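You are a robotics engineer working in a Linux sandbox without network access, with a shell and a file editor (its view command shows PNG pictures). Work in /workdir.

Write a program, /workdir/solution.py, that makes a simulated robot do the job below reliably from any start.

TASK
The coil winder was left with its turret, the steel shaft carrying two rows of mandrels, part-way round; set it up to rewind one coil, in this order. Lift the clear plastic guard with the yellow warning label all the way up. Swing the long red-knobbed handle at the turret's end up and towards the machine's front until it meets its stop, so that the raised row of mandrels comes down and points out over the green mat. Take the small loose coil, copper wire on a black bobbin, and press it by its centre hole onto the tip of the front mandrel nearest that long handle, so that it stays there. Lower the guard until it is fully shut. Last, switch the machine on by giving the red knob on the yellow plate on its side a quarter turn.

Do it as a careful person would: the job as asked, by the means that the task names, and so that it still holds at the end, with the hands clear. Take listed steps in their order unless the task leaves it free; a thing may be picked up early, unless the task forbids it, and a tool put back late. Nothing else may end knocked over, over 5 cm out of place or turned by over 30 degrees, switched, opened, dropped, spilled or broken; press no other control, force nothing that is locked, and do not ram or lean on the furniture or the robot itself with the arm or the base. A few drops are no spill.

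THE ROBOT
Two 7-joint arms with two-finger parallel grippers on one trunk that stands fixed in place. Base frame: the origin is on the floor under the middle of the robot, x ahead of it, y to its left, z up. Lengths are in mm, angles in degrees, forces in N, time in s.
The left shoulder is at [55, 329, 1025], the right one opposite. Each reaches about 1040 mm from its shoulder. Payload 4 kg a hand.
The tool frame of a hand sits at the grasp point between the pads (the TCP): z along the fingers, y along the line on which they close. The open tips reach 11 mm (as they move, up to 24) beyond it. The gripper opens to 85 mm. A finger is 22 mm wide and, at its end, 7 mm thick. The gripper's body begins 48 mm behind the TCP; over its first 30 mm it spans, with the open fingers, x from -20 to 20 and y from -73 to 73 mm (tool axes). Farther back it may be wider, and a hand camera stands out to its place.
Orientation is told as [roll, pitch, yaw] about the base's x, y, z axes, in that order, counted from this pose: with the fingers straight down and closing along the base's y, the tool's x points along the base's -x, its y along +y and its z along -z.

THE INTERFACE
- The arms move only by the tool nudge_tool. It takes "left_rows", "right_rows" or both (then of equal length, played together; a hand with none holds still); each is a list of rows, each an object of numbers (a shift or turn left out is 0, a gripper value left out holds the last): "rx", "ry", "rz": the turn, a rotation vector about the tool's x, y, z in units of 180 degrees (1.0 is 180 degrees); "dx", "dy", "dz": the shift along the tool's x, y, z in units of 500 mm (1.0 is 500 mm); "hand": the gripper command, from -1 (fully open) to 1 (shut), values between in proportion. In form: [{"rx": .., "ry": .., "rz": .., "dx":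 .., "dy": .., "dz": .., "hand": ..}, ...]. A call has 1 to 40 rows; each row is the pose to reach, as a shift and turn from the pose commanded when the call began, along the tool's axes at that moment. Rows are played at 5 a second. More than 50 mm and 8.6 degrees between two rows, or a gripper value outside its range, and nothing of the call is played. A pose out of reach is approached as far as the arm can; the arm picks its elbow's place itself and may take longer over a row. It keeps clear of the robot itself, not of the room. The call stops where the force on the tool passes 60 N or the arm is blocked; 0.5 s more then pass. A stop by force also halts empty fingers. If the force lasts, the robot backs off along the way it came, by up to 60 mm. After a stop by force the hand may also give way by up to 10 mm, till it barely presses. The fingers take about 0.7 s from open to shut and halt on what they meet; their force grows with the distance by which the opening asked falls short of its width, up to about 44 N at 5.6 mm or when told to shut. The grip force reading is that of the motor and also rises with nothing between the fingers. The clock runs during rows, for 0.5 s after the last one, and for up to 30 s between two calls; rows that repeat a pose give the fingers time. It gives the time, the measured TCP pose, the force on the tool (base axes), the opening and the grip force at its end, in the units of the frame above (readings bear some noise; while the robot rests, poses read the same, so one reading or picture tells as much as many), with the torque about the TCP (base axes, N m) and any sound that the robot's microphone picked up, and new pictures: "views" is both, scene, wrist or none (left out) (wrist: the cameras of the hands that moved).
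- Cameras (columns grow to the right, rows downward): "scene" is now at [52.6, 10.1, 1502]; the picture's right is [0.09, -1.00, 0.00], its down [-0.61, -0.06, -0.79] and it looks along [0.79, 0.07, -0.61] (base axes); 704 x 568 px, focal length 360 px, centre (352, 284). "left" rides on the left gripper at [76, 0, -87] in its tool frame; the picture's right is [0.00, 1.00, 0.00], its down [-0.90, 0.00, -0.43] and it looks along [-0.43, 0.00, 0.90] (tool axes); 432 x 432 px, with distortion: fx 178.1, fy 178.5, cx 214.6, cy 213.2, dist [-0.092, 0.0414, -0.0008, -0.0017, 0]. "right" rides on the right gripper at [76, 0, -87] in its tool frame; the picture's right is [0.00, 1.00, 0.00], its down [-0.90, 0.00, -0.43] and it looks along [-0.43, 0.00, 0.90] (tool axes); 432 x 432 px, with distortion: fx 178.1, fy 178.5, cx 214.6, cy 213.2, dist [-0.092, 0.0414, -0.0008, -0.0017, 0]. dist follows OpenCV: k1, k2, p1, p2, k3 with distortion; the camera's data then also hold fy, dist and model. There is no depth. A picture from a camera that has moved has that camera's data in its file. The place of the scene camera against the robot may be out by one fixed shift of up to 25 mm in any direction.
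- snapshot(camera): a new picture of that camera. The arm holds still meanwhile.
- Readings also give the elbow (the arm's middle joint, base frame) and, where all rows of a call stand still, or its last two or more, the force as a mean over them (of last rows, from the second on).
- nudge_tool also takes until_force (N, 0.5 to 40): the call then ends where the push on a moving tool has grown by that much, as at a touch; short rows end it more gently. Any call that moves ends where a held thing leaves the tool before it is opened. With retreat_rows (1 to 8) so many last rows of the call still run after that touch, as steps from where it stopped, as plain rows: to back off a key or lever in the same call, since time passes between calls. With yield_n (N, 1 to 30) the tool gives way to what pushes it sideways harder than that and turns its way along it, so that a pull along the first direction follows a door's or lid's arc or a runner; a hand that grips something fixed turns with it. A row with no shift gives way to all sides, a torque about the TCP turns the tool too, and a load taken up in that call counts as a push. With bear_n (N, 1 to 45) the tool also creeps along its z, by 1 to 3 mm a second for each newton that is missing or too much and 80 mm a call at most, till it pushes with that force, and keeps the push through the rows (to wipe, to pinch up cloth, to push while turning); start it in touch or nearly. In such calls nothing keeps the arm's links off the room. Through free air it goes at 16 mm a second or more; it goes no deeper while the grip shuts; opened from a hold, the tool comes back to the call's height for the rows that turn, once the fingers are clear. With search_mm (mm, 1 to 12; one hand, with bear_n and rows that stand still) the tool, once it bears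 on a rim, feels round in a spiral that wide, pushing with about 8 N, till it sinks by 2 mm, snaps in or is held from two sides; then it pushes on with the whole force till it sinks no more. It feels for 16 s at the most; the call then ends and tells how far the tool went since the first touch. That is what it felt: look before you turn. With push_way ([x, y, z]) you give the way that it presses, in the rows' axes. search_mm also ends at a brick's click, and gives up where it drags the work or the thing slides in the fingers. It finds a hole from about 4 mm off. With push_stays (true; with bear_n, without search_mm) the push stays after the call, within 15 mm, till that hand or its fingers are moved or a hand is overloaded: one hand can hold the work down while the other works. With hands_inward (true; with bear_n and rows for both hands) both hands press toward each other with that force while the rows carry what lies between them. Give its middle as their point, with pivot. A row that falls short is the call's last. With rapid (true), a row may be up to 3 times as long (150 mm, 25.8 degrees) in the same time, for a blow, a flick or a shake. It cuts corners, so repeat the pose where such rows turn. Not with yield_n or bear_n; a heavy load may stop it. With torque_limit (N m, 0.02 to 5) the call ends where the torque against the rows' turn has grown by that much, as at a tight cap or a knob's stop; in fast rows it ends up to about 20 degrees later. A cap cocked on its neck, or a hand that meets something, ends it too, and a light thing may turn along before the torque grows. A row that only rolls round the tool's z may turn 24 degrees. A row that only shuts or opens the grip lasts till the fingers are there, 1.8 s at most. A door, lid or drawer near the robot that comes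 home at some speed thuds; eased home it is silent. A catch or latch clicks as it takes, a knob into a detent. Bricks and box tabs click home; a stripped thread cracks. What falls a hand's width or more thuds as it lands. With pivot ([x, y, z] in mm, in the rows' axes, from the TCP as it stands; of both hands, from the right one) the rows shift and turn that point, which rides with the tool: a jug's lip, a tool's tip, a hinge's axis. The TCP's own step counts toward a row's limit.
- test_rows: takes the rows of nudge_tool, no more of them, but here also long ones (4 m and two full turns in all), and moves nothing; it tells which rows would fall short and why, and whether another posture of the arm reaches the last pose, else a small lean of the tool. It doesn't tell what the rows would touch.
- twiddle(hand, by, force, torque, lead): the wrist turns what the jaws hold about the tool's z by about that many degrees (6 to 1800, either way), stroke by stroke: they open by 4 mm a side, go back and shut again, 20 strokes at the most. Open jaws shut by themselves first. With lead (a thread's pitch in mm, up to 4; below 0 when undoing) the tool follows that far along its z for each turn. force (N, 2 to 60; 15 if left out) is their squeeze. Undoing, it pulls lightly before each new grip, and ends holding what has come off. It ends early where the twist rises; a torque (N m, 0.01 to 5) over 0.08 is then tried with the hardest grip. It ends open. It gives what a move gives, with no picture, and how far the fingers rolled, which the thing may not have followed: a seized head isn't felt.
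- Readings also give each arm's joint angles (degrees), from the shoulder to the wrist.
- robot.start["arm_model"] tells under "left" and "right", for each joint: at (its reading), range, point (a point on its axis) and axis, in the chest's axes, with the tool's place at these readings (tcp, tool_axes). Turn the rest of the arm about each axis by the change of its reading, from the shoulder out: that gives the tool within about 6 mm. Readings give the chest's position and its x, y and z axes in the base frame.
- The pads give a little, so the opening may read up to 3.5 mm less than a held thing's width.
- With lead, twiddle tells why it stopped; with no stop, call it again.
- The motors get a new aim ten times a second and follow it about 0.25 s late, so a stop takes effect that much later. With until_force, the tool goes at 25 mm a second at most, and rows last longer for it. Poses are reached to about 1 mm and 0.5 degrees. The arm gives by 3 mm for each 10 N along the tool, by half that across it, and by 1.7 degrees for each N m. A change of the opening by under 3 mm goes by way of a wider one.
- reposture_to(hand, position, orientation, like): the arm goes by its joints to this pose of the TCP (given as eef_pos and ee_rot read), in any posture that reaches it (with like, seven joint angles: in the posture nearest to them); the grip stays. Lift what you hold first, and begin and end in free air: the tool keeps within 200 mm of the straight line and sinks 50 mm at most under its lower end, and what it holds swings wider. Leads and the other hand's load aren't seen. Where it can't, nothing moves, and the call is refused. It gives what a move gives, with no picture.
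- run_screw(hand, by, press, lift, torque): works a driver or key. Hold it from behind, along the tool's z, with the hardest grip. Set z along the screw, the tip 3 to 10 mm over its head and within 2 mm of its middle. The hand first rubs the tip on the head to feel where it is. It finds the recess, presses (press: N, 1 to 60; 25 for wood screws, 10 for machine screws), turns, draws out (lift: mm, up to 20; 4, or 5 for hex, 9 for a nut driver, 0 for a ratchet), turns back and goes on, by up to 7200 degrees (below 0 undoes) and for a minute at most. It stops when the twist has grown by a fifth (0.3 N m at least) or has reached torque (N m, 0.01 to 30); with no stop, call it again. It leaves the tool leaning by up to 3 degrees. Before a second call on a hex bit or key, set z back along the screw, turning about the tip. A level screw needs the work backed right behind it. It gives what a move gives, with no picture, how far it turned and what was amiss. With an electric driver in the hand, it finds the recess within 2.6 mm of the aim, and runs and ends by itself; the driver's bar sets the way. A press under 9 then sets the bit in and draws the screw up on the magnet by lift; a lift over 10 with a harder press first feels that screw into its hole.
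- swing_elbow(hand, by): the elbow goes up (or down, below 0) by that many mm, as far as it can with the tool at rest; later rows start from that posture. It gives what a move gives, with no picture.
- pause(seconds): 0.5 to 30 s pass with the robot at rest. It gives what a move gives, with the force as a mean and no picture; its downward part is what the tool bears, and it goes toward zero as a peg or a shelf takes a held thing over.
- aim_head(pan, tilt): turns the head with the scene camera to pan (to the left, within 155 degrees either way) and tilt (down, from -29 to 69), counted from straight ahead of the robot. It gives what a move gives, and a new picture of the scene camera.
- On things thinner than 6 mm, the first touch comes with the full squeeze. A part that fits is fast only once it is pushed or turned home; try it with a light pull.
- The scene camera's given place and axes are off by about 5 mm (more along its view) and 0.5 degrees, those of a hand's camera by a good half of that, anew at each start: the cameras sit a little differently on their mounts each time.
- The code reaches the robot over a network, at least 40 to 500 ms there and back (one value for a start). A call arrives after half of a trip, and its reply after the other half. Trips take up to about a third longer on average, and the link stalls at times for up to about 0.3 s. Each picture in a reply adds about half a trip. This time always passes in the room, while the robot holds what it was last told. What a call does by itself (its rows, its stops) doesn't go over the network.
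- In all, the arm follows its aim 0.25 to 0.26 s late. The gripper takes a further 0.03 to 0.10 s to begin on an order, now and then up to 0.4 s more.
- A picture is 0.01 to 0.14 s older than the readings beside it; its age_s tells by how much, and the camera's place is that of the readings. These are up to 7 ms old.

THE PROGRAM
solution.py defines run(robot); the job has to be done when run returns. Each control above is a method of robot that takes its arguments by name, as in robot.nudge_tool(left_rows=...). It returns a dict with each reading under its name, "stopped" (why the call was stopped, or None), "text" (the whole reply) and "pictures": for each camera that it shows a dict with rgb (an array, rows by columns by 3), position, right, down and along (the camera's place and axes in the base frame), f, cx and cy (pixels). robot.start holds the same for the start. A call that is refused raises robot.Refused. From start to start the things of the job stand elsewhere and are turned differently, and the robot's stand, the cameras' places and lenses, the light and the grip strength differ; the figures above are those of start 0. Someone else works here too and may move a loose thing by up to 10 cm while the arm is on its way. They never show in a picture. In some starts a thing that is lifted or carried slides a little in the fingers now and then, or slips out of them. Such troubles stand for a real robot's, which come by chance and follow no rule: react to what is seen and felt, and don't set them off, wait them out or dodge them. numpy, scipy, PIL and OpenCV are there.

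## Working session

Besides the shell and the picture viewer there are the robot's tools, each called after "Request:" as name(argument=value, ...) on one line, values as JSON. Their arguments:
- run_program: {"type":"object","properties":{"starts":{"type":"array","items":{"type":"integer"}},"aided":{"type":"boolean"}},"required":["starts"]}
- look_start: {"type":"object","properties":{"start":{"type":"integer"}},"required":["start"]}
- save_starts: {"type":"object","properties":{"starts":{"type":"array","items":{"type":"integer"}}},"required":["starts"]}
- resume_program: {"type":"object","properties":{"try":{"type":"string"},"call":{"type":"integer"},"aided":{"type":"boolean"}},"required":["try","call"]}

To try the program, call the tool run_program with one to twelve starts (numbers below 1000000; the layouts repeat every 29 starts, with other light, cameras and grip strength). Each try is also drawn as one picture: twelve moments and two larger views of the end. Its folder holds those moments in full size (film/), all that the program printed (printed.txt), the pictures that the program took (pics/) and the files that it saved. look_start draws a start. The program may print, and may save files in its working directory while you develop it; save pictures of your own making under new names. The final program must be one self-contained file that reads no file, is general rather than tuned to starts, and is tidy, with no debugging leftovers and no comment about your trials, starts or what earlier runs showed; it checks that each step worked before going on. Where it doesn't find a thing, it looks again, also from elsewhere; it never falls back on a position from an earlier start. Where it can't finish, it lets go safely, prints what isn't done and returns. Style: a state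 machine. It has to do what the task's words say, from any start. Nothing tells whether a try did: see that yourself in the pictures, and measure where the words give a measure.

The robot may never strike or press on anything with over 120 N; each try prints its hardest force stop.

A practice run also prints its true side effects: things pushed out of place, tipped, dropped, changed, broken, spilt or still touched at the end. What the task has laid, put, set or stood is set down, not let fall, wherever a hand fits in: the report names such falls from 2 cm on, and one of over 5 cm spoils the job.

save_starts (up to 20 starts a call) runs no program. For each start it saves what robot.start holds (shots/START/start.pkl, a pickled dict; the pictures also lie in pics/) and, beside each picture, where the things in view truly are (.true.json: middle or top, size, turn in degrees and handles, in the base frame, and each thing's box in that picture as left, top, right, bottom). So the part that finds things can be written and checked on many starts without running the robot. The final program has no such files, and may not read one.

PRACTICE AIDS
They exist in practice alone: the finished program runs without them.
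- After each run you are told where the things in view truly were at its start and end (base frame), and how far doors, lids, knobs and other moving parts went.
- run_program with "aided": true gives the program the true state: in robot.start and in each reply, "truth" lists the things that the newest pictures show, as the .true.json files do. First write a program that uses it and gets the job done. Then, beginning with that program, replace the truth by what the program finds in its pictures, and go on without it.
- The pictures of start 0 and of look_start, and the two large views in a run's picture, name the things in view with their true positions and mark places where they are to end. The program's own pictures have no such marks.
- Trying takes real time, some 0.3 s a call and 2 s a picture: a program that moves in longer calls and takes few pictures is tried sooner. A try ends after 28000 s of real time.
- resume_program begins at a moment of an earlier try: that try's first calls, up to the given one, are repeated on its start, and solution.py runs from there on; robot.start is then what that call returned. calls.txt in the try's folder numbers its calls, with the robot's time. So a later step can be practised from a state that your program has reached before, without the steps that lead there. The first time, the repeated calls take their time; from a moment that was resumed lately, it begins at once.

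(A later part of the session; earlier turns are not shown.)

```bash
cd /workdir && cat src/e_coil.py && cat build.sh && wc -l src/*.py
```

```text
# ---------------------------------------------------------------- seeing the coil
# The coil's own z runs through its hole towards the end with the metal band, its x along that band.

def in_sight(point, eye, setting, spheres=None):
    """Whether neither the machine nor the spheres, given as middles and radii, stand between a point and a camera."""
    sight = np.linspace(point, eye - 50 * unit(eye - point), 200)
    free = spheres is None or np.all(cdist(sight, spheres[0]) > spheres[1] + 6)
    return free and room_distance(sight, setting).min() > 0


def coil_spots(view, spheres):
    """Where something small, dark and coppery stands out from the bench or the mat, the likeliest place first.

    `spheres` are the middles and radii of what the robot itself hides.
    """
    step, spots = 2.0, []
    radius = np.hypot(*np.mgrid[-16:17, -16:17]) * step
    disc, ring = (np.float32(mask / mask.sum()) for mask in (radius < 12, (radius > 22) & (radius < 32)))
    for x0, x1, y0, y1, level in ((BENCH[0] + 12, 300, -240, BENCH[3] - 15, BENCH_Z), (MAT[0] + 5, 280, 70, MAT[3], MAT_Z)):
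        xs, ys = np.mgrid[x0 - 40:x1 + 40:step, y0 - 40:y1 + 40:step]
        points = np.stack([xs, ys, np.full_like(xs, level + 11)], -1)
        pixels = view.project(points)
        rgb, seen = sample(view.rgb, pixels) + 8, view.shows(pixels)
        light, green = rgb.sum(-1), sample(view.tint("green"), pixels) > 1
        surface = seen & (green if level == MAT_Z else (rgb[..., 0] > 1.2 * rgb[..., 2]) & (light > 120))
        if surface.sum() < 200:
            continue
        usual = np.median(rgb[surface], axis=0)
        nearby = np.minimum(3.0 * cv2.medianBlur(np.uint8(np.minimum(light / 3, 255)), 33), usual.sum())
        hue = np.linalg.norm(rgb / light[..., None] - usual / usual.sum(), axis=-1)
        copper = sample(np.clip(2 * view.tint("copper") - 1.5, 0, 1), pixels)
        strange = (hue - 0.02) / 0.05 * (light < 1.15 * usual.sum()) * ~(green & (level == MAT_Z))
        odd = np.float32(np.clip(np.maximum.reduce([(0.8 - light / nearby) / 0.3, strange, copper]), 0, 1))
        score = cv2.filter2D(odd, -1, disc - ring) + np.clip(2 * cv2.filter2D(copper, -1, disc - ring), 0, 0.4)
        score *= seen & (cv2.filter2D(np.float32(surface), -1, ring) > 0.4) & (xs > x0) & (xs < x1) & (ys > y0) & (ys < y1)
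        for peak in zip(*np.nonzero((score > 0.5) & (score == ndimage.maximum_filter(score, 15)))):
            if in_sight(points[peak] + 8 * Z, view.pose.p, view.setting, spheres):
                spots.append((score[peak], points[peak] - 11 * Z))
    return [spot for _, spot in sorted(spots, key=lambda pair: -pair[0])]


def slab(half_x, half_y, radius, *levels):
    """The corners of a rounded rectangle at each of the levels."""
    angles = np.radians(np.add.outer([0, 90, 180, 270], np.linspace(0, 90, 4))).ravel()
    signs = np.repeat([(1, 1), (-1, 1), (-1, -1), (1, -1)], 4, axis=0)
    rim = signs * [half_x - radius, half_y - radius] + radius * np.column_stack([np.cos(angles), np.sin(angles)])
    return np.vstack([np.insert(rim, 2, level, axis=1) for level in levels])


FLANGE, WINDING = slab(12.75, 11.4, 8.4, 8.6, 9.6), slab(8.8, 8.5, 6, -8.6, 8.6)
BAND, HOLE = corners((-12, 12, -5.35, 5.35, 9.6, 9.6)), corners((-3.75, 3.75, -3.75, 3.75, 9.6, 9.6))


WIRE = float(os.environ.get('WIRE', 25))
def unexplained(shares, colours):
    """What is left of the pixels' colours when each row of `shares` is painted in the colour that suits best."""
    return (colours - shares.T @ np.linalg.solve(shares @ shares.T + 1e-2 * np.eye(len(shares)), shares @ colours)).ravel()


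class Patch:
    """The pixels of a view round the coil, to be compared with a drawing of it.

    With a `hand` (its pose and opening), only what is seen between the fingers counts.
    """

    def __init__(self, view, middle, hand=None):
        self.view = view
        centre = view.project(middle)
        self.scale = view.focal[0] / np.linalg.norm(middle - view.pose.p)
        span = int(23 * self.scale) + 1
        offsets = np.mgrid[-span:span + 1, -span:span + 1].reshape(2, -1).T
        pixels = np.round(centre) + offsets[np.hypot(*offsets.T) <= span]
        pixels = pixels[view.shows(pixels)]
        if hand and len(pixels):
            tool, opening = hand
            places = view.pose.p + view.rays(pixels) * np.linalg.norm(LENS)
            pixels = pixels[np.abs((places - tool.p) @ tool.R[:, 1]) < opening / 2 - 1.5]
        if len(pixels) < 60:
            raise Trouble("the coil is out of sight")
        self.pixels = np.float32(pixels)
        columns, rows = pixels.astype(int).T
        rgb = view.rgb[rows, columns]
        wire = ndimage.binary_closing(view.tint("copper") > 1, iterations=int(2.5 * self.scale) + 1)
        self.wire = wire[rows, columns]
        if self.wire.any():
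            rgb[self.wire] = np.median(rgb[self.wire], axis=0)
        ground = unit(np.median(rgb[np.hypot(*(pixels - centre).T) > 0.75 * span], axis=0) + 1)
        colours = rgb - 0.6 * np.outer(rgb @ ground, ground)
        slope = (pixels - pixels.mean(0)).T / (20 * self.scale)
        self.shading = np.vstack([np.ones(len(pixels)), slope, slope ** 2])
        self.colours = colours / (np.linalg.norm(unexplained(self.shading, colours)) + 1e-9)

    def outside(self, solid):
        """How far each pixel lies outside the outline of a convex solid."""
        rim = cv2.convexHull(np.float32(self.view.project(solid)))[:, 0]
        sides = np.roll(rim, -1, axis=0) - rim
        outward = np.float32(unit(sides[:, ::-1] * [1, -1] + 1e-9))
        return (outward @ self.pixels.T - np.sum(outward * rim, 1)[:, None]).max(0)

    def misfit(self, coil):
        """What a drawing of the coil leaves unexplained, on a scale on which bare ground leaves 1."""
        height = (self.view.pose.p - coil.p) @ coil.R[:, 2]
        near = vec(1, 1, np.sign(height))
        parts = [HOLE * near] * int(abs(height) > 12) + [BAND] * int(height > 12) + [FLANGE * near, WINDING, -FLANGE * near]
        gaps = np.array([self.outside(coil.p + part @ coil.R.T) for part in parts])
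        cover = 0.5 - 0.5 * np.tanh(gaps / 0.9)
        bare = np.cumprod(1 - cover, 0)
        shadow = np.exp(-np.maximum(gaps.min(0), 0) / (5 * self.scale))
        seen = np.vstack([cover[:1], cover[1:] * bare[:-1]])
        shares = np.vstack([seen, seen[-3] * self.shading[1:3], bare[-1] * shadow, bare[-1] * self.shading])
        return np.concatenate([unexplained(shares, self.colours), (seen[-2] - self.wire) / (WIRE * self.scale)])

    def refine(self, guess, shifts, turns):
        """The pose near `guess` that fits best, and its misfit.

        The coil is free to move along the `shifts` and about the `turns`, by about as much as each is long.
        """
        def moved(values):
            twist = Rotation.from_rotvec(values[len(shifts):] @ np.array(turns), degrees=True).as_matrix()
            return Pose(guess.p + values[:len(shifts)] @ np.array(shifts), twist @ guess.R)

        def residuals(values):
            return np.concatenate([self.misfit(moved(values - 1)), 0.05 * (values - 1)])

        result = least_squares(residuals, np.ones(len(shifts) + len(turns)), diff_step=0.01, x_scale=0.1, max_nfev=15)
        return moved(result.x - 1), 2 * result.cost

    def fit(self, guesses, offsets, shifts, turns):
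        """The best fit of all, when each of the guesses is tried at each of the offsets."""
        def cost(coil):
            return np.sum(self.misfit(coil) ** 2)

        starts = [min((shifted(guess, offset) for offset in offsets), key=cost) for guess in guesses]
        return min((self.refine(start, shifts, turns) for start in sorted(starts, key=cost)[:8]), key=lambda fit: fit[1])


NEARBY = np.array([vec(x, y, 0) for x in range(-6, 7, 3) for y in range(-6, 7, 3)])
ON_A_LEVEL = ([15 * X, 15 * Y], [40 * Z])


def resting_coil(view, spot):
    """The pose of a coil that stands or lies near `spot` on a level surface, and the misfit."""
    attitudes = [turn(Z, bearing) @ R for R, period in ((np.eye(3), 180), (turn(X, 180), 180), (turn(X, 90), 360),
                                                        (turn(Y, 90), 360)) for bearing in range(0, period, 20)]
    for spread in (2, 1):
        guesses = [Pose(spot + Z * (np.abs(R[2]) @ COIL) / 2, R) for R in attitudes]
        coil, misfit = Patch(view, spot + 11 * Z).fit(guesses, spread * NEARBY, *ON_A_LEVEL)
        spot = vec(*coil.p[:2], spot[2])
    return coil, misfit


def shows_copper(view, middle):
    """Whether there is copper wire to be seen round this point."""
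    return view.fill("copper", middle + 12 * GLOBE[:400]) > 0.05


def held_coil(view, tool, opening, guess):
    """The pose of a coil between the fingers, where it may have slid from `guess`, and the misfit."""
    closing = tool.R[:, 1]
    across = unit(np.cross(closing, guess.p - view.pose.p))
    toward = np.cross(across, closing)
    offsets = [s * across for s in range(-10, 11, 2)]
    return Patch(view, guess.p, (tool, opening)).fit([guess], offsets, [15 * across, 3 * toward, 1.5 * closing],
                                                     [3 * closing, 15 * toward])
#!/bin/sh
# build.sh [dev [extra]]
cd /workdir
cat src/*.py > solution.py
[ -n "$1" ] && cat dev/wrap.py >> solution.py
[ -n "$2" ] && cat "$2" >> solution.py
python3 -m py_compile solution.py && wc -l solution.py
  115 src/a_head.py
  137 src/b_plan.py
  273 src/c_rig.py
  240 src/d_see.py
  166 src/e_coil.py
  181 src/f_ways.py
  416 src/g_job.py
 1528 total
```

```bash
cd /workdir && cat src/g_job.py
```

```text
# ---------------------------------------------------------------- the job

ROOM = {"guard": 7, "turret": 30, "switch": 15, "coil": 14}
"""The gap in mm that is enough for the hand that works on each part."""
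SLACK = {"guard": 6, "turret": 5, "switch": 20}
"""How far in degrees a part may seem to be from its stop in a picture."""
HOME = 14.0
"""From how many mm on the pin the coil counts as pressed on."""


class State(Enum):
    FIND_MACHINE = "finding the machine"
    SIZE_UP = "measuring where the machine stands"
    RAISE_GUARD = "lifting the guard"
    SWING_TURRET = "swinging the turret to its stop"
    FIND_COIL = "finding the coil"
    TAKE_COIL = "taking the coil"
    PRESS_COIL = "pressing the coil onto the mandrel"
    CHECK_COIL = "making sure that the coil is home"
    SHUT_GUARD = "shutting the guard"
    SWITCH_ON = "switching the machine on"
    LOOK_OVER = "checking the result"
    DONE = "done"


class Job:
    """The state machine. Each state's method checks its own result and returns the next state."""

    TRIES = {State.TAKE_COIL: 10, State.PRESS_COIL: 5}
    AFTER_TROUBLE = dict.fromkeys((State.TAKE_COIL, State.PRESS_COIL, State.CHECK_COIL), State.FIND_COIL)
    GOOD_FIT = 0.45

    def __init__(self, robot):
        self.robot, self.rig, self.survey = robot, Rig(robot), Survey()
        self.turret_moved, self.shifted = False, 0
        self.coil = self.carry = self.attitude = self.held = None

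    def run(self):
        state, failures = State.FIND_MACHINE, Counter()
        while state is not State.DONE:
            try:
                state = getattr(self, state.name.lower())()
            except (Trouble, self.robot.Refused) as trouble:
                print(f"Trouble with {state.value}: {trouble}")
                failures[state] += 1
                if failures[state] >= self.TRIES.get(state, 4):
                    return self.give_up(state)
                state = self.AFTER_TROUBLE.get(state, state)
        print("Done: the turret is at its stop, the coil on its mandrel, the guard shut and the machine on.")

    def give_up(self, state):
        """Sets down what is held, takes the arms out of the way and tells what is left."""
        if state is not State.FIND_MACHINE:
            for step in (self.put_back, *(partial(self.rig.park, side) for side in SIDES)):
                with suppress(Trouble, self.robot.Refused):
                    step()
        left = list(State)[list(State).index(state):-1]
        print("Not done: " + "; ".join(step.value for step in left) + ".")

    # Looking

    def view(self, camera):
        setting = self.rig.setting if self.turret_moved else self.rig.setting._replace(turret=None)
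        view = View(camera, self.robot.snapshot(camera=camera)["pictures"][camera], setting)
        self.survey.place(view)
        return view

    def learn(self, *views, reaches=(6, 3)):
        """Adds views to the survey."""
        self.survey.views += views
        self.survey.fit(reaches)
        self.rig.frame = self.survey.frame
        if not self.turret_moved:
            self.rig.setting = self.rig.setting._replace(turret=self.survey.turret)

    def stand_back(self):
        """Takes both arms out of the way, and gives the view from the head."""
        for side in SIDES[::-1]:
            self.rig.park(side)
        return self.view("scene")

    def look_at(self, target, offsets, enough=35):
        """A view of a point, from the first of these offsets at which a hand finds room."""
        ups = [X, vec(1, -1, 0), vec(1, 1, 0), -Y, Y, -X]
        poses = [looking(target + offset, target, up + 0.5 * Z) for offset in offsets for up in ups]
        return self.view(self.rig.place_hand(SIDES, poses, enough))

    def angle_of(self, part, views):
        """Reads the angle of the guard, the turret or the switch from views, and from close by if they fail."""
        angle = gauge(views, part)
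        if angle is None:
            middle = SCALES[part][1].mean((0, 1))
            closer = self.look_at(middle, [vec(-260, 120, 160), vec(-300, 0, 80), vec(-160, 60, 280)])
            angle = gauge([closer, self.stand_back()], part)
        if angle is None:
            raise Trouble(f"the {part} is not to be seen")
        return angle

    # The machine

    def find_machine(self):
        pan, tilt = self.rig.state["head pan, tilt"]
        for aim in ((pan, tilt), (0, 40), (-45, 40), (45, 40), (-90, 40), (90, 40)):
            if aim != (pan, tilt):
                self.rig.call("aim_head", pan=aim[0], tilt=aim[1])
            scene = self.view("scene")
            if self.survey.search(scene):
                self.survey.views = []
                self.learn(scene, reaches=(30, 15, 6))
                self.learn(*(self.view(side) for side in SIDES), reaches=(35, 25, 15, 8, 4, 3))
                if sum(count >= 12 for count in self.survey.seen.values()) >= 3:
                    return State.SIZE_UP
        raise Trouble("the machine is not to be seen")

    def size_up(self):
        ball = swung(BALL, SHAFT, self.rig.setting.turret)
        for offset in (vec(-130, 90, 150), vec(-40, 160, 170), vec(-170, 0, 110)):
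            self.learn(self.look_at(ball + vec(40, 0, -20), [offset, 1.3 * offset]), reaches=(10, 5, 3))
            if self.survey.doubt[:2].max() < 1.6:
                return State.RAISE_GUARD
        raise Trouble("the pictures don't agree well enough")

    def setting_with(self, part, angle):
        return self.rig.setting._replace(**{part: angle}) if part in Setting._fields else self.rig.setting

    def drive(self, stroke, start, end, sign):
        """Swings a held part home, nudges it on until it goes no farther, and eases off."""
        rig, side, nudge = self.rig, stroke.side, 3.0
        slow = end - sign * min(12, abs(end - start))
        stopped = rig.follow(side, stroke.arc(start, slow, 3.7, hauling=True) + stroke.arc(slow, end, 0.7)[1:])
        aim, angle = end, stroke.angle(rig.pose(side))
        for _ in range(8):
            if stopped or np.linalg.norm(rig.force(side)) > 32 or abs(rig.torque(side)[0]) > 0.7:
                break
            stopped = rig.follow(side, stroke.arc(aim, aim + sign * nudge, 0.7)[1:], start=stroke.pose_at(aim))
            aim, before, angle = aim + sign * nudge, angle, stroke.angle(rig.pose(side))
            if sign * (angle - before) < nudge / 4 or sign * (angle - end) > 3 * nudge:
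                break
        if stopped:
            raise Trouble(f"the {stroke.holding} was not brought home: {stopped}")
        rig.follow(side, [rig.pose(side)], step=5, angle=2, start=stroke.pose_at(aim))

    def let_go(self, part, stroke):
        """Opens the hand and draws it back, and notes where the part is then."""
        rig, side = self.rig, stroke.side
        angle = stroke.angle(rig.pose(side))
        rig.grip(side, stroke.opening)
        hold = stroke.pose_at(angle).p
        out = np.linalg.norm(rig.pose(side).p - hold)
        rig.follow(side, [pose for pose in stroke.exit_at(angle) if np.linalg.norm(pose.p - hold) > out], step=12)
        close = self.view(side)
        seen = gauge([close, self.view("scene")], part)
        rig.setting = self.setting_with(part, angle if seen is None else seen)
        return close

    def swing(self, part, strokes, start, end):
        """Takes hold of a part, swings it against its stop at `end`, lets go and checks that it stays there."""
        rig, sign = self.rig, 1 if end > 0 else -1
        start = end - sign * max(sign * (end - start), 0)
        stroke = rig.begin(strokes, lambda way: way.move(start, end, partial(self.setting_with, part)), ROOM[part])
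        self.learn(self.view(stroke.side))
        try:
            rig.glide(stroke.side, stroke.exit_at(start)[::-1] + [stroke.pose_at(start)], step=12, rest=3)
            if abs(rig.grip(stroke.side, 0) - stroke.width) > 4:
                raise Trouble(f"the fingers missed the {stroke.holding}")
            self.turret_moved |= part == "turret"
            self.drive(stroke, start, end, sign)
        finally:
            close = self.let_go(part, stroke)
            seen = self.angle_of(part, [close, self.stand_back()])
            rig.setting = self.setting_with(part, seen)
        if abs(seen - end) > SLACK[part]:
            raise Trouble(f"the {part} is at {seen:.0f} degrees")
        rig.setting = self.setting_with(part, end)
        close.setting = rig.setting if self.turret_moved else rig.setting._replace(turret=None)
        self.learn(close)

    def raise_guard(self):
        self.swing("guard", guard_strokes(lifting=True), self.rig.setting.guard, GUARD_SWING)
        return State.SWING_TURRET

    def swing_turret(self):
        self.swing("turret", turret_strokes(), self.rig.setting.turret, 0.0)
        return State.FIND_COIL

    def shut_guard(self):
        self.swing("guard", guard_strokes(lifting=False), self.rig.setting.guard, 0.0)
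        return State.SWITCH_ON

    def switch_on(self):
        start = self.angle_of("switch", [self.stand_back()])
        self.swing("switch", switch_strokes(), 0.0 if start < SLACK["switch"] else start, 90.0)
        return State.LOOK_OVER

    def look_over(self):
        scene = self.stand_back()
        for part, angle in (("guard", 0), ("turret", 0), ("switch", 90)):
            if abs(self.angle_of(part, [scene]) - angle) > SLACK[part]:
                raise Trouble(f"the {part} has moved")
        if self.coil_depth() is None:
            raise Trouble("the coil is not on its mandrel")
        self.stand_back()
        return State.DONE

    # Finding the coil

    def overviews(self):
        yield self.stand_back()
        for target in (vec(-300, 250, BENCH_Z), vec(-150, 170, MAT_Z), vec(-150, 420, BENCH_Z), vec(-370, -60, BENCH_Z)):
            try:
                yield self.look_at(target, [vec(-200, 140, 260), vec(-260, 40, 260), vec(-120, 120, 320)])
            except Trouble:
                continue

    def spots(self, view):
        """Where the coil may be; a hand's camera is near enough to have to show its copper."""
        found = coil_spots(view, self.rig.spheres())
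        return [spot for spot in found if view.camera == "scene" or shows_copper(view, spot + 10 * Z)]

    def inspect(self, spot):
        """Looks at a spot aslant, and again where the coil turns out to be; tells whether it was found."""
        bearings = [180, 140, 100, 215]
        for _ in range(3):
            offsets = [turn(Z, bearing) @ vec(size, 0, 0.9 * size) for size in (170, 215) for bearing in bearings]
            offsets = [offset for offset in offsets if in_sight(spot + 19 * Z, spot + offset, self.rig.setting)]
            view = self.look_at(spot, offsets, enough=25)
            spots = [near for near in self.spots(view) if np.linalg.norm(near - spot) < 170]
            if spots and np.linalg.norm(spots[0] - spot) > 45:
                spot = spots[0]
                continue
            if spots:
                self.coil, misfit = resting_coil(view, spots[0])
                if misfit < self.GOOD_FIT:
                    return True
            bearings = bearings[2:] + bearings[:2]
            if bearings[0] == 180:
                break
        return False

    def find_coil(self):
        self.put_back()
        for view in self.overviews():
            if view.camera == "scene" and gauge([view], "coil") is not None:
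                return State.CHECK_COIL
            for spot in self.spots(view)[:2]:
                with suppress(Trouble):
                    if self.inspect(spot):
                        return State.TAKE_COIL
        raise Trouble("the coil is not to be seen")

    # Carrying the coil

    def track(self, side):
        """Makes sure that the coil is still where it was seen, and takes its pose from this closer view."""
        patch = Patch(self.view(side), self.coil.p, (self.rig.pose(side), self.rig.opening(side)))
        coil, misfit = patch.fit([self.coil], NEARBY, *ON_A_LEVEL)
        if misfit > self.GOOD_FIT or np.linalg.norm(coil.p - self.coil.p) > 7:
            raise Trouble("the coil is no longer where it was")
        self.coil = coil

    def pick(self, way):
        """Pinches the coil; gives the move that it is to make."""
        rig, grasp, side = self.rig, way.grasp, way.grasp.side
        self.track(side)
        try:
            rig.glide(side, grasp.way_in(self.coil), step=12)
            self.track(side)
            rig.glide(side, grasp.way_in(self.coil)[1:], rest=1)
            rig.glide(side, [grasp.pose(self.coil)], step=4)
            if not self.is_coil(rig.grip(side, 0)):
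                raise Trouble("the fingers missed the coil")
        except Trouble:
            rig.grip(side, Grasp.OPENING)
            rig.follow(side, grasp.way_in(self.coil)[::-1], step=12)
            raise
        tool, move = rig.pose(side), way.move(self.coil)
        self.held = in_hand(tool, self.coil)
        self.held.p[1] = 0
        self.carry = move._replace(work=move.work[:1])
        return move

    @staticmethod
    def is_coil(opening):
        return COIL[1] - 3.5 < opening < COIL[0] + 3

    def check_grip(self):
        if not self.is_coil(self.rig.opening(self.carry.side)):
            self.held = None
            raise Trouble("the coil slipped out of the fingers")

    def see_grip(self):
        """Measures how the coil sits in the fingers."""
        side = self.carry.side
        view, tool = self.view(side), self.rig.pose(side)
        coil, _ = held_coil(view, tool, self.rig.opening(side), in_room(tool, self.held))
        self.held = in_hand(tool, coil)

    def take_along(self, poses):
        """Carries the coil through poses, and notes them as the way back."""
        for pose in poses:
            try:
                self.rig.glide(self.carry.side, [pose], step=16, rest=1)
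            finally:
                self.check_grip()
            self.carry.work.append(pose)

    def set_down(self, rest):
        """Lowers the coil from just above until it rests, lets go and draws back."""
        rig, side, above = self.rig, self.carry.side, shifted(rest, 12 * Z)
        rig.follow(side, [above, shifted(rest, -2 * Z)], step=2, until_force=4)
        rig.grip(side, Grasp.OPENING)
        self.held = None
        rig.follow(side, [above, backed(above, 70)], step=12)

    def put_back(self):
        """Returns a coil that is held to where it was taken from."""
        if self.held is not None:
            rest, *way = self.carry.work
            self.rig.follow(self.carry.side, way[::-1], step=16)
            self.set_down(rest)

    def take_coil(self):
        ways = deliveries(self.coil) + (shifts(self.coil) if self.shifted < 3 else [])
        way = self.rig.begin(ways, lambda way: way.move(self.coil), ROOM["coil"])
        move = self.pick(way)
        if isinstance(way, Shift):
            self.shifted += 1
            self.take_along(move.work[1:])
            self.set_down(move.way_out[0])
            return State.FIND_COIL
        self.attitude = way.attitude(self.coil)
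        self.take_along(move.work[1:3])
        self.see_grip()
        self.take_along(move.work[3:])
        return State.PRESS_COIL

    # Pressing the coil on

    def depth(self):
        """How far the held coil is on the pin, going by the hand's pose."""
        return PIN_TIP[1] + COIL[2] / 2 - in_room(self.rig.pose(self.carry.side), self.held).p[1]

    def bear(self, side, pose, force):
        """Pushes from this pose along the pin until the force is reached; the hand then eases off by itself."""
        self.rig.follow(side, [shifted(pose, -8 * Y), shifted(pose, -52 * Y)], step=1.6, angle=2, rest=0, until_force=force)

    def push(self):
        """Feels for the pin with the coil's hole and presses the coil home; tells whether it went home."""
        rig, side = self.rig, self.carry.side
        for _ in range(2):
            rig.glide(side, [at_pin(self.held, self.attitude, 8)], step=8)
        self.bear(side, at_pin(self.held, self.attitude, 8), 4)
        self.check_grip()
        rim, way = min(self.depth(), 2), (-Y @ rig.pose(side).R).tolist()
        rig.call("nudge_tool", **{side + "_rows": [{}] * 4}, bear_n=22, push_way=way, search_mm=7)
        for force in (28, 34, 38, 40):
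            self.check_grip()
            before = self.depth()
            if before < rim + 3:
                return False
            R = at_pin(self.held, self.attitude, 0).R
            self.bear(side, Pose(in_room(rig.pose(side), self.held).p - R @ self.held.p, R), force)
            if self.depth() > HOME and self.depth() - before < 1.5:
                break
        return self.depth() > HOME

    def press_coil(self):
        rig, side = self.rig, self.carry.side
        for _ in range(3):
            self.see_grip()
            try:
                if self.push():
                    rig.grip(side, Grasp.OPENING)
                    self.held = None
            finally:
                rig.follow(side, [shifted(rig.pose(side), 45 * Y)], step=5)
            if self.held is None:
                rig.follow(side, [backed(rig.pose(side), 50)])
                return State.CHECK_COIL
            self.check_grip()
        raise Trouble("the coil does not go onto the mandrel")

    def coil_depth(self):
        """How far the coil is seen to be on the pin, or None if it is not there; in doubt, a hand looks closely."""
        depth = gauge([self.stand_back()], "coil")
        if depth is None or depth < HOME + 2:
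            view = self.look_at(PIN_TIP, [vec(-210, 20, 90), vec(-220, 60, 60), vec(-170, 50, 170)], enough=25)
            self.learn(view)
            depth = gauge([view], "coil")
        return depth

    def press_home(self):
        """Presses on the coil's end with the shut fingertips."""
        rig = self.rig
        tips = [backed(Pose(PIN_TIP, axes(pointing, up)), FINGERTIP)
                for pointing in (vec(0.5, -1, -0.3), vec(1, -1, 0)) for up in (Z, -Z)]
        moves = [Move(side, [shifted(tip, 70 * Y)], [shifted(tip, 28 * Y), tip], [], 0, "coil") for side in SIDES for tip in tips]
        move = rig.begin(moves, lambda move: move, ROOM["coil"])
        rig.glide(move.side, move.work[:1], step=8)
        rig.follow(move.side, [shifted(move.work[1], -35 * Y)], step=1.6, rest=0, until_force=32)
        rig.follow(move.side, move.way_in, step=8)

    def check_coil(self):
        depth = self.coil_depth()
        if depth is not None and depth < HOME:
            self.press_home()
            depth = self.coil_depth()
        if depth is None or depth < HOME:
            raise Trouble("the coil is not fast on the mandrel")
        return State.SHUT_GUARD


def run(robot):
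    Job(robot).run()
```

```bash
cd /workdir && cat src/a_head.py src/b_plan.py src/f_ways.py
```

```text
"""Sets up the coil winder: guard up, turret round, coil on, guard down, switch on.

Lengths are in mm, angles in degrees and forces in N. Once the machine is found, all poses are in the
machine's frame: X along the turret's shaft away from the long handle, Y towards the green mat, Z up,
with the origin on the floor under the middle of the shaft.
"""
import itertools
from collections import Counter, namedtuple
from contextlib import suppress
from enum import Enum
from functools import partial

import cv2
import numpy as np
from scipy import ndimage
from scipy.optimize import least_squares, minimize_scalar
from scipy.spatial.distance import cdist
from scipy.spatial.transform import Rotation

X, Y, Z = np.eye(3)
SIDES = ("left", "right")

# The hand
FINGERS_DOWN = np.diag([-1.0, 1.0, -1.0])
FULL_OPENING = 85.0
LENS = np.array([76.0, 0.0, -87.0])
LENS_TILT = 25.6
FINGERTIP = 22.0
PAD_HALF_WIDTH = 11.0

# The machine's dimensions
BENCH_Z, MAT_Z = 710.0, 800.0
SHAFT = np.array([0.0, 0.0, 972.0])
BALL = np.array([-441.5, -11.5, 1060.8])
BALL_RADIUS = 17.0
HINGE = np.array([0.0, -294.0, 1122.0])
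BOW = np.array([-137.0, -174.0, 1124.0])
GUARD_SWING = 100.0
SWITCH = np.array([-335.0, -309.0, 945.0])
PIN_TIP = np.array([-226.0, 127.0, 937.0])
BENCH = (-420.0, 800.0, -890.0, 605.0, 0.0, BENCH_Z)
MAT = (-301.5, 300.0, 60.0, 214.8, MAT_Z, MAT_Z)
PLATE = (-327.3, -323.0, -332.7, -285.7, 923.0, 970.0)
LABEL = (-20.0, 61.0, -237.3, -217.0, 1090.0, 1090.0)
COIL = np.array([25.6, 23.4, 19.0])


class Trouble(Exception):
    """A step that did not go as planned."""


# ---------------------------------------------------------------- geometry

Pose = namedtuple("Pose", "p R")


def vec(*values):
    return np.array(values, float)


def unit(v):
    return np.asarray(v, float) / np.linalg.norm(v, axis=-1, keepdims=True)


def turn(axis, degrees):
    return Rotation.from_rotvec(unit(axis) * np.radians(degrees)).as_matrix()


def axes(z, x):
    """The rotation with this z axis and an x axis as near to `x` as it can be."""
    z = unit(z)
    x = unit(x - z * (x @ z))
    return np.column_stack([x, np.cross(z, x), z])


def swung(point, pivot, degrees):
    """A point of a part that has turned about an axis along X through `pivot`."""
    return (point - pivot) @ turn(X, degrees).T + pivot


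def backed(pose, distance):
    return Pose(pose.p - distance * pose.R[:, 2], pose.R)


def shifted(pose, shift):
    return Pose(pose.p + shift, pose.R)


def looking(eye, target, up):
    """The tool pose that puts its camera at `eye`, aimed at `target`, with `up` at the picture's top."""
    R = axes(target - eye, up) @ turn(Y, LENS_TILT)
    return Pose(eye - R @ LENS, R)


def between(start, end, step, angle):
    """Evenly spaced poses from just after `start` to `end`."""
    twist = Rotation.from_matrix(start.R.T @ end.R).as_rotvec()
    count = max(np.linalg.norm(end.p - start.p) / step, np.degrees(np.linalg.norm(twist)) / angle, 1)
    parts = np.linspace(0, 1, int(np.ceil(count)) + 1)[1:]
    return [Pose(start.p + s * (end.p - start.p), start.R @ Rotation.from_rotvec(s * twist).as_matrix())
            for s in parts]


def corners(box):
    """The corners of a box that is given as (x0, x1, y0, y1, z0, z1)."""
    return np.array(list(itertools.product(box[:2], box[2:4], box[4:])), float)


def other(side):
    return SIDES[1 - SIDES.index(side)]


def wrapped(degrees, period=360.0):
    return (degrees + period / 2) % period - period / 2


# ---------------------------------------------------------------- the arms and the room

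class Chain:
    """Kinematics of one arm in the base frame, for arrays of postures."""

    LEVER = 300.0

    def __init__(self, start, side):
        model = start["arm_model"][side]
        chest, origin = np.array(start["chest axes"]).T, np.array(start["chest position"])
        self.points = np.array(model["point"]) @ chest.T + origin
        self.axes = unit(np.array(model["axis"]) @ chest.T)
        self.tcp = chest @ model["tcp"] + origin
        self.tool = Rotation.from_matrix(chest @ np.array(model["tool_axes"]).T).as_matrix()
        self.at = np.array(model["at"])
        self.low, self.high = np.array(model["range"]).T
        self.cross = np.array([np.cross(np.eye(3), axis) for axis in self.axes])
        x, y, _ = self.points[0]
        self.post = (x - 42, x + 42, y - 42, y + 42, 740, 1060)

    def forward(self, q):
        """The tool's pose, and a point on and the direction of each joint's axis."""
        angle = np.radians(q - self.at)[..., None, None]
        turns = np.eye(3) + np.sin(angle) * self.cross + (1 - np.cos(angle)) * (self.cross @ self.cross)
        R, t = np.broadcast_to(np.eye(3), q.shape[:-1] + (3, 3)), 0.0
        points, directions = np.empty((2,) + q.shape + (3,))
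        for i in range(7):
            points[..., i, :] = R @ self.points[i] + t
            directions[..., i, :] = R @ self.axes[i]
            R = R @ turns[..., i, :, :]
            t = points[..., i, :] - R @ self.points[i]
        return Pose(R @ self.tcp + t, R @ self.tool), points, directions

    def jacobian(self, q):
        """The tool's pose, and how each joint moves it (in units of LEVER) and turns it."""
        tool, points, directions = self.forward(q)
        return tool, np.concatenate([np.cross(directions, tool.p[..., None, :] - points) / self.LEVER, directions], -1)

    def inverse(self, q, goal, rounds):
        """Moves the postures `q` towards `goal` by least joint motion; also gives the miss in mm."""
        for left in range(rounds, -1, -1):
            tool, J = self.jacobian(q)
            twist = Rotation.from_matrix(goal.R @ tool.R.swapaxes(1, 2)).as_rotvec()
            miss = np.concatenate([(goal.p - tool.p) / self.LEVER, twist], -1)
            if left:
                step = (J @ np.linalg.solve(J.swapaxes(1, 2) @ J + 1e-3 * np.eye(6), miss[..., None]))[..., 0]
                step /= np.maximum(1, np.abs(step).max(-1, keepdims=True) / 0.6)
                q = np.clip(q + np.degrees(step), self.low, self.high)
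        return q, np.linalg.norm(miss, axis=-1) * self.LEVER

    def freedom(self, q):
        """How far the posture is from the joints' ends and from postures that jam, scaled to compare with mm."""
        J = self.jacobian(q)[1]
        ends = np.minimum(q - self.low, self.high - q) * [2.5, 3, 2.5, 7, 2.5, 3, 2.5]
        return np.minimum(ends.min(-1), 65 * np.sqrt(np.abs(np.linalg.det(J.swapaxes(-1, -2) @ J))))

    def balls(self, q, opening):
        """Spheres that cover the arm: upper arm, forearm, hand, and last the four of the fingers."""
        tool, points, _ = self.forward(q)
        shoulder, elbow, wrist = points[..., 1, :], points[..., 3, :], points[..., 5, :]
        arm = [shoulder + s * (elbow - shoulder) for s in np.linspace(0, 1, 7)]
        arm += [elbow + s * (wrist - elbow) for s in np.linspace(0, 1, 6)[1:]]
        half = opening / 2
        hand = np.array(
            [(0, 0, -255, 48), (0, 0, -205, 45), (0, 0, -160, 44), (0, 0, -120, 42), (0, 0, -85, 34),
             (81, 0, -97, 18), (55, 0, -112, 14), (56, 25, -153, 22), (56, -25, -153, 22), (-47, 0, -106, 19)]
            + [(0, s * (26 + half * 0.65), -62, 22) for s in (-1, 1)]
            + [(0, s * (half + 14), -32, 17) for s in (-1, 1)]
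            + [(0, s * (half + 2), z, 12) for z in (-6, 11 - half / 4) for s in (-1, 1)], float)
        centres = tool.p[..., None, :] + hand[:, :3] @ np.swapaxes(tool.R, -1, -2)
        radii = np.concatenate([[62, 58, 54, 52, 52, 56, 62, 54, 50, 50, 52, 58], hand[:, 3]])
        return np.concatenate([np.stack(arm, -2), centres], -2), radii


def box_distance(points, boxes):
    """Distance of each point from the nearest of some boxes, given as (x0, x1, y0, y1, z0, z1)."""
    boxes = np.asarray(boxes, np.float32)
    points = points.astype(np.float32)
    total = 0
    for i in range(3):
        along = points[..., i, None]
        total = total + np.maximum(np.maximum(boxes[:, 2 * i] - along, along - boxes[:, 2 * i + 1]), 0) ** 2
    return np.sqrt(total.min(-1))


TRUNK = [(-130, 170, -462, 462, 0, 742), (-75, -25, -25, 25, 740, 1450), (-130, 85, -110, 110, 1430, 1600)]
FIXTURES = [
    BENCH,
    (-2500, 800, -1500, -880, 0, 2500),             # wall
    (-2500, -1080, -890, -400, 0, 1000),            # cabinet
    (-2500, 800, 620, 2500, 0, 830),                # crate of spare bobbins
    (-2500, 0, -890, 620, 0, 600),                  # parcels on the floor
    (-400, -340, -890, -820, 700, 990),             # plug
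    (-303, 305, -250, 216, 786, MAT_Z),             # shelf with the mat
    (-255, 260, -250, 120, BENCH_Z, 786),
    (-275, 290, -250, 85, MAT_Z, 828),              # empty bobbins
    (-200, 290, -250, 60, MAT_Z, 850),
    (-90, 10, 200, 275, BENCH_Z, 810),              # tape
    (-320, -280, -165, 68, BENCH_Z, 830),           # turret's pedestal
    (-320, -280, -165, 60, 830, 900),
    (-325, -285, -75, 50, 900, 1012),
    (-345, -300, -46, 46, 926, 1018),               # hub
    (-367, -340, -24, 24, 948, 996),
    (-300, 400, -55, 55, 915, 1025),                # shaft
    (-323, 330, -582, -243, BENCH_Z, 1106),         # housing
    (-217, -183, -316, -235, 1100, 1136),           # guard's hinge
    (-233, 285, -530, -514, 1100, 1240),            # tensioners
    (-243, 292, -567, -481, 1234, 1316),
    (-231, 280, -490, -330, 1312, 1356),
    (330, 700, -300, 300, BENCH_Z, 1200),           # control panel
]
SWITCH_BOX = [(-356, -320, -334, -284, 920, 970)]
GUARD = [(-340, 385, -246, -92, 1085, 1093), (-340, -332, -246, -92, 975, 1093),
         (-212, -188, -250, -180, 1093, 1102), (-212, -188, -290, -228, 1093, 1133)]
BOW_BOX = [(-150, -50, -179, -169, 1093, 1129)]
MANDRELS = [(-245, 300, 0, 108, 922, 975), (-250, 300, -128, 0, 969, 1022), (-140, 280, 100, 128, 932, 942)]
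PIN_BOX = [(-240, -212, 100, 128, 923, 951)]
HUB = np.array([-360.0, -2.0, 982.0])

Setting = namedtuple("Setting", "guard turret")
"""How far the guard is up, and how far the turret is from its front stop."""


def room_distance(points, setting, holding=None):
    """Distance of points from the machine and the furniture, less the part that the hand is `holding`."""
    guard = GUARD + (BOW_BOX if holding != "bow" else [])
    mandrels = MANDRELS + (PIN_BOX if holding != "coil" else [])
    fixtures = FIXTURES + (SWITCH_BOX if holding != "switch" else [])
    distance = np.minimum(box_distance(points, fixtures), box_distance(swung(points, HINGE, -setting.guard), guard))
    distance = np.minimum(distance, box_distance(swung(points, SHAFT, -setting.turret), mandrels))
    if holding != "ball":
        hub, ball = swung(np.array([HUB, BALL]), SHAFT, setting.turret)
        along = np.clip((points - hub) @ (ball - hub) / np.sum((ball - hub) ** 2), 0, 1)[..., None]
        distance = np.minimum(distance, np.linalg.norm(points - hub - along * (ball - hub), axis=-1) - BALL_RADIUS)
    return distance



# ---------------------------------------------------------------- ways to take hold

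class Stroke:
    """A way for one hand to hold a part of the machine and swing it about an axis along X.

    For each angle of the part, `pose_at` gives the hand's pose, `exit_at` its way out after letting go,
    and `haul_at` the pose to aim at while the part is heavy.
    """

    def __init__(self, side, pose_at, exit_at, opening, width, holding, haul_at=None):
        self.side, self.pose_at, self.exit_at, self.haul_at = side, pose_at, exit_at, haul_at or pose_at
        self.opening, self.width, self.holding = opening, width, holding

    def arc(self, start, end, step, hauling=False):
        angles = np.linspace(start, end, int(abs(end - start) / step) + 2)
        return [self.haul_at(angle) if hauling else self.pose_at(angle) for angle in angles]

    def move(self, start, end, setting_at):
        work = self.arc(start, end, 7)
        settings = [setting_at(angle) for angle in np.linspace(start, end, len(work))]
        return Move(self.side, self.exit_at(start)[::-1], work, self.exit_at(end), self.opening, self.holding, settings)

    def angle(self, tool):
        """The angle of the part when the hand has this pose."""
        def distance(angle):
            pose = self.pose_at(angle)
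            return np.sum((pose.p - tool.p) ** 2) + 100 * np.sum((pose.R - tool.R) ** 2)

        near = min(range(-20, 190, 5), key=distance)
        return minimize_scalar(distance, bounds=(near - 5, near + 5), method="bounded").x


def guard_stroke(side, dip, lifting):
    """The guard's bow, pinched from its near end. In lifting, the rear finger is wedged under it to spare the grip."""
    R = axes(turn(Y, dip) @ X, -Z)

    def pose_at(angle, wedge=0.0):
        return backed(Pose(swung(BOW + 14 * wedge * Y, HINGE, angle), turn(X, angle + 10 * wedge) @ R), 7)

    def haul_at(angle):
        return pose_at(angle, wedge=lifting * np.clip((88 - angle) / 20, 0, 1))

    def exit_at(angle):
        free = backed(pose_at(angle), 40)
        return [free, shifted(free, vec(-110, 0, 0) + turn(X, angle) @ vec(0, 25, 30))]

    return Stroke(side, pose_at, exit_at, opening=28, width=10, holding="bow", haul_at=haul_at)


def turret_stroke(side, closing, pointing):
    """The handle's ball. The fingers' `closing` line turns with it, and they point as near to `pointing` as they can."""
    def pose_at(angle):
        y, z, x = np.roll(axes(turn(X, angle) @ closing, pointing).T, 1, axis=0)
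        return backed(Pose(swung(BALL, SHAFT, angle), np.column_stack([x, y, z])), 5)

    return Stroke(side, pose_at, lambda angle: [backed(pose_at(angle), 70)], opening=58, width=34, holding="ball")


def switch_stroke(side, toward, lean, flip):
    """The switch's blade, by its faces or its ends; the fingers lean from its axis by `lean`, `toward` that way."""
    cos, sin = np.cos(np.radians(lean)), np.sin(np.radians(lean))
    R = axes(cos * X + sin * toward, flip * (cos * toward - sin * X))
    by_ends = abs(toward[2]) > 0.5
    middle = SWITCH - X * (9 * cos + PAD_HALF_WIDTH * sin)

    def pose_at(angle):
        return backed(Pose(middle, turn(X, angle) @ R), FINGERTIP - 9 + (0 if by_ends else 2))

    def exit_at(angle):
        return [shifted(backed(pose_at(angle), 35), -25 * X)]

    return Stroke(side, pose_at, exit_at, opening=48 if by_ends else 30, width=30 if by_ends else 8, holding="switch")


def guard_strokes(lifting):
    return [guard_stroke(side, dip, lifting) for side in ("right", "left") for dip in (38, 42, 34)]


def turret_strokes():
    return [turret_stroke(side, flip * closing, pointing) for side in SIDES for closing in (vec(0.5, 1, 0.13), vec(0, 1, 0.13))
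            for pointing in (vec(1, 0, -0.6), vec(1, -0.3, -1), vec(1, -0.6, -0.3)) for flip in (1, -1)]


def switch_strokes():
    return [switch_stroke(side, toward, lean, flip) for lean in (0, 25, 45, 55, 61, 65, 68) for side in SIDES
            for toward in (-Y, -Z, Y, Z)[:4 if lean else 2] for flip in (1, -1)]


def is_upright(coil):
    return abs(coil.R[2, 2]) > 0.5


def heading(coil):
    """A level direction square to the coil's sides; if the coil lies, along its hole."""
    return unit(np.cross(coil.R[:, int(abs(coil.R[2, 0]) > 0.5)], Z))


class Grasp(namedtuple("Grasp", "side bearing tilt")):
    """A way to pinch the coil: the fingers point at a `bearing` from its heading, tilted from the vertical."""

    OPENING = 44.0

    def frame(self, coil):
        """The level direction in which the fingers point, and the direction in which the coil goes onto the pin."""
        ahead = turn(Z, self.bearing) @ heading(coil)
        return ahead, -Z if is_upright(coil) else ahead

    def pose(self, coil):
        """The tool's pose: the pads lie across the trailing flange and end just above the surface."""
        ahead, lead = self.frame(coil)
        cos, sin = np.cos(np.radians(self.tilt)), np.sin(np.radians(self.tilt))
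        R = axes(sin * ahead - cos * Z, cos * ahead + sin * Z)
        aim = coil.p - 9 * lead + (0 if lead[2] < -0.5 else 5) * Z
        floor = coil.p[2] - np.abs(coil.R[2]) @ COIL / 2
        return backed(Pose(aim, R), FINGERTIP - (aim[2] - floor - 1.8 - PAD_HALF_WIDTH * sin) / cos)

    def way_in(self, coil):
        above = shifted(self.pose(coil), 12 * Z)
        return [backed(above, 70), above]


def grasps(coil, tilts, askew=False):
    """The ways to pinch a resting coil, square to its sides or askew, those that point along X first."""
    to_x = -np.degrees(np.arctan2(*heading(coil)[1::-1]))
    bearings = to_x + vec(0, -15, 15, -30, 30) if askew else range(0, 360, 90 if is_upright(coil) else 180)
    found = [Grasp(side, bearing, tilt) for side in SIDES for tilt in tilts for bearing in bearings]
    return sorted(found, key=lambda grasp: (grasp.side, tilts.index(grasp.tilt) * 0.3 - grasp.frame(coil)[0][0]))


def in_hand(tool, coil):
    """The coil's pose in the tool's frame."""
    return Pose((coil.p - tool.p) @ tool.R, tool.R.T @ coil.R)


def in_room(tool, held):
    return Pose(tool.p + tool.R @ held.p, tool.R @ held.R)


def at_pin(held, attitude, gap):
    """The tool's pose that holds the coil in this attitude, `gap` mm in front of the pin's tip."""
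    R = attitude @ held.R.T
    return Pose(PIN_TIP + Y * (COIL[2] / 2 + gap) - R @ held.p, R)


class Delivery(namedtuple("Delivery", "grasp roll")):
    """A way to take the coil from where it rests to the pin; `roll` is where the fingers' closing line ends up."""

    def attitude(self, coil):
        lead, closing = self.grasp.frame(coil)[1], self.grasp.pose(coil).R[:, 1]
        return np.round(axes(-Y, self.roll) @ axes(lead, closing).T @ coil.R)

    def move(self, coil):
        tool, way_in = self.grasp.pose(coil), self.grasp.way_in(coil)
        near, seated = (at_pin(in_hand(tool, coil), self.attitude(coil), gap) for gap in (30, -COIL[2]))
        lifted = shifted(way_in[0], Z * np.clip(850 - way_in[0].p[2], 0, 60))
        work = [tool, *way_in[::-1], lifted, shifted(near, vec(-30, 50, 0)), near]
        return Move(self.grasp.side, way_in, work, [seated], Grasp.OPENING, "coil")


class Shift(namedtuple("Shift", "grasp place")):
    """A way to take the coil to a roomier place on the bench, turned so that the fingers point along X."""

    def move(self, coil):
        tool, way_in = self.grasp.pose(coil), self.grasp.way_in(coil)
        spin = axes(Z, X) @ axes(Z, self.grasp.frame(coil)[0]).T
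        there = Pose(vec(*self.place, BENCH_Z + np.abs(coil.R[2]) @ COIL / 2), spin @ coil.R)
        way_out = self.grasp.way_in(there)
        level = shifted(way_out[0], Z * (way_in[0].p[2] - way_out[0].p[2]))
        work = [tool, *way_in[::-1], level, *way_out]
        return Move(self.grasp.side, way_in, work, [self.grasp.pose(there), *way_out[::-1]], Grasp.OPENING, "coil")


def deliveries(coil):
    return [Delivery(grasp, roll) for grasp in grasps(coil, (45, 35, 55)) for roll in (Z, -Z, X, -X)]


def shifts(coil):
    return [Shift(grasp, place) for askew in (False, True) for grasp in grasps(coil, (45, 60, 25, 0), askew)
            for place in ((-300, 330), (-330, 280))]
```

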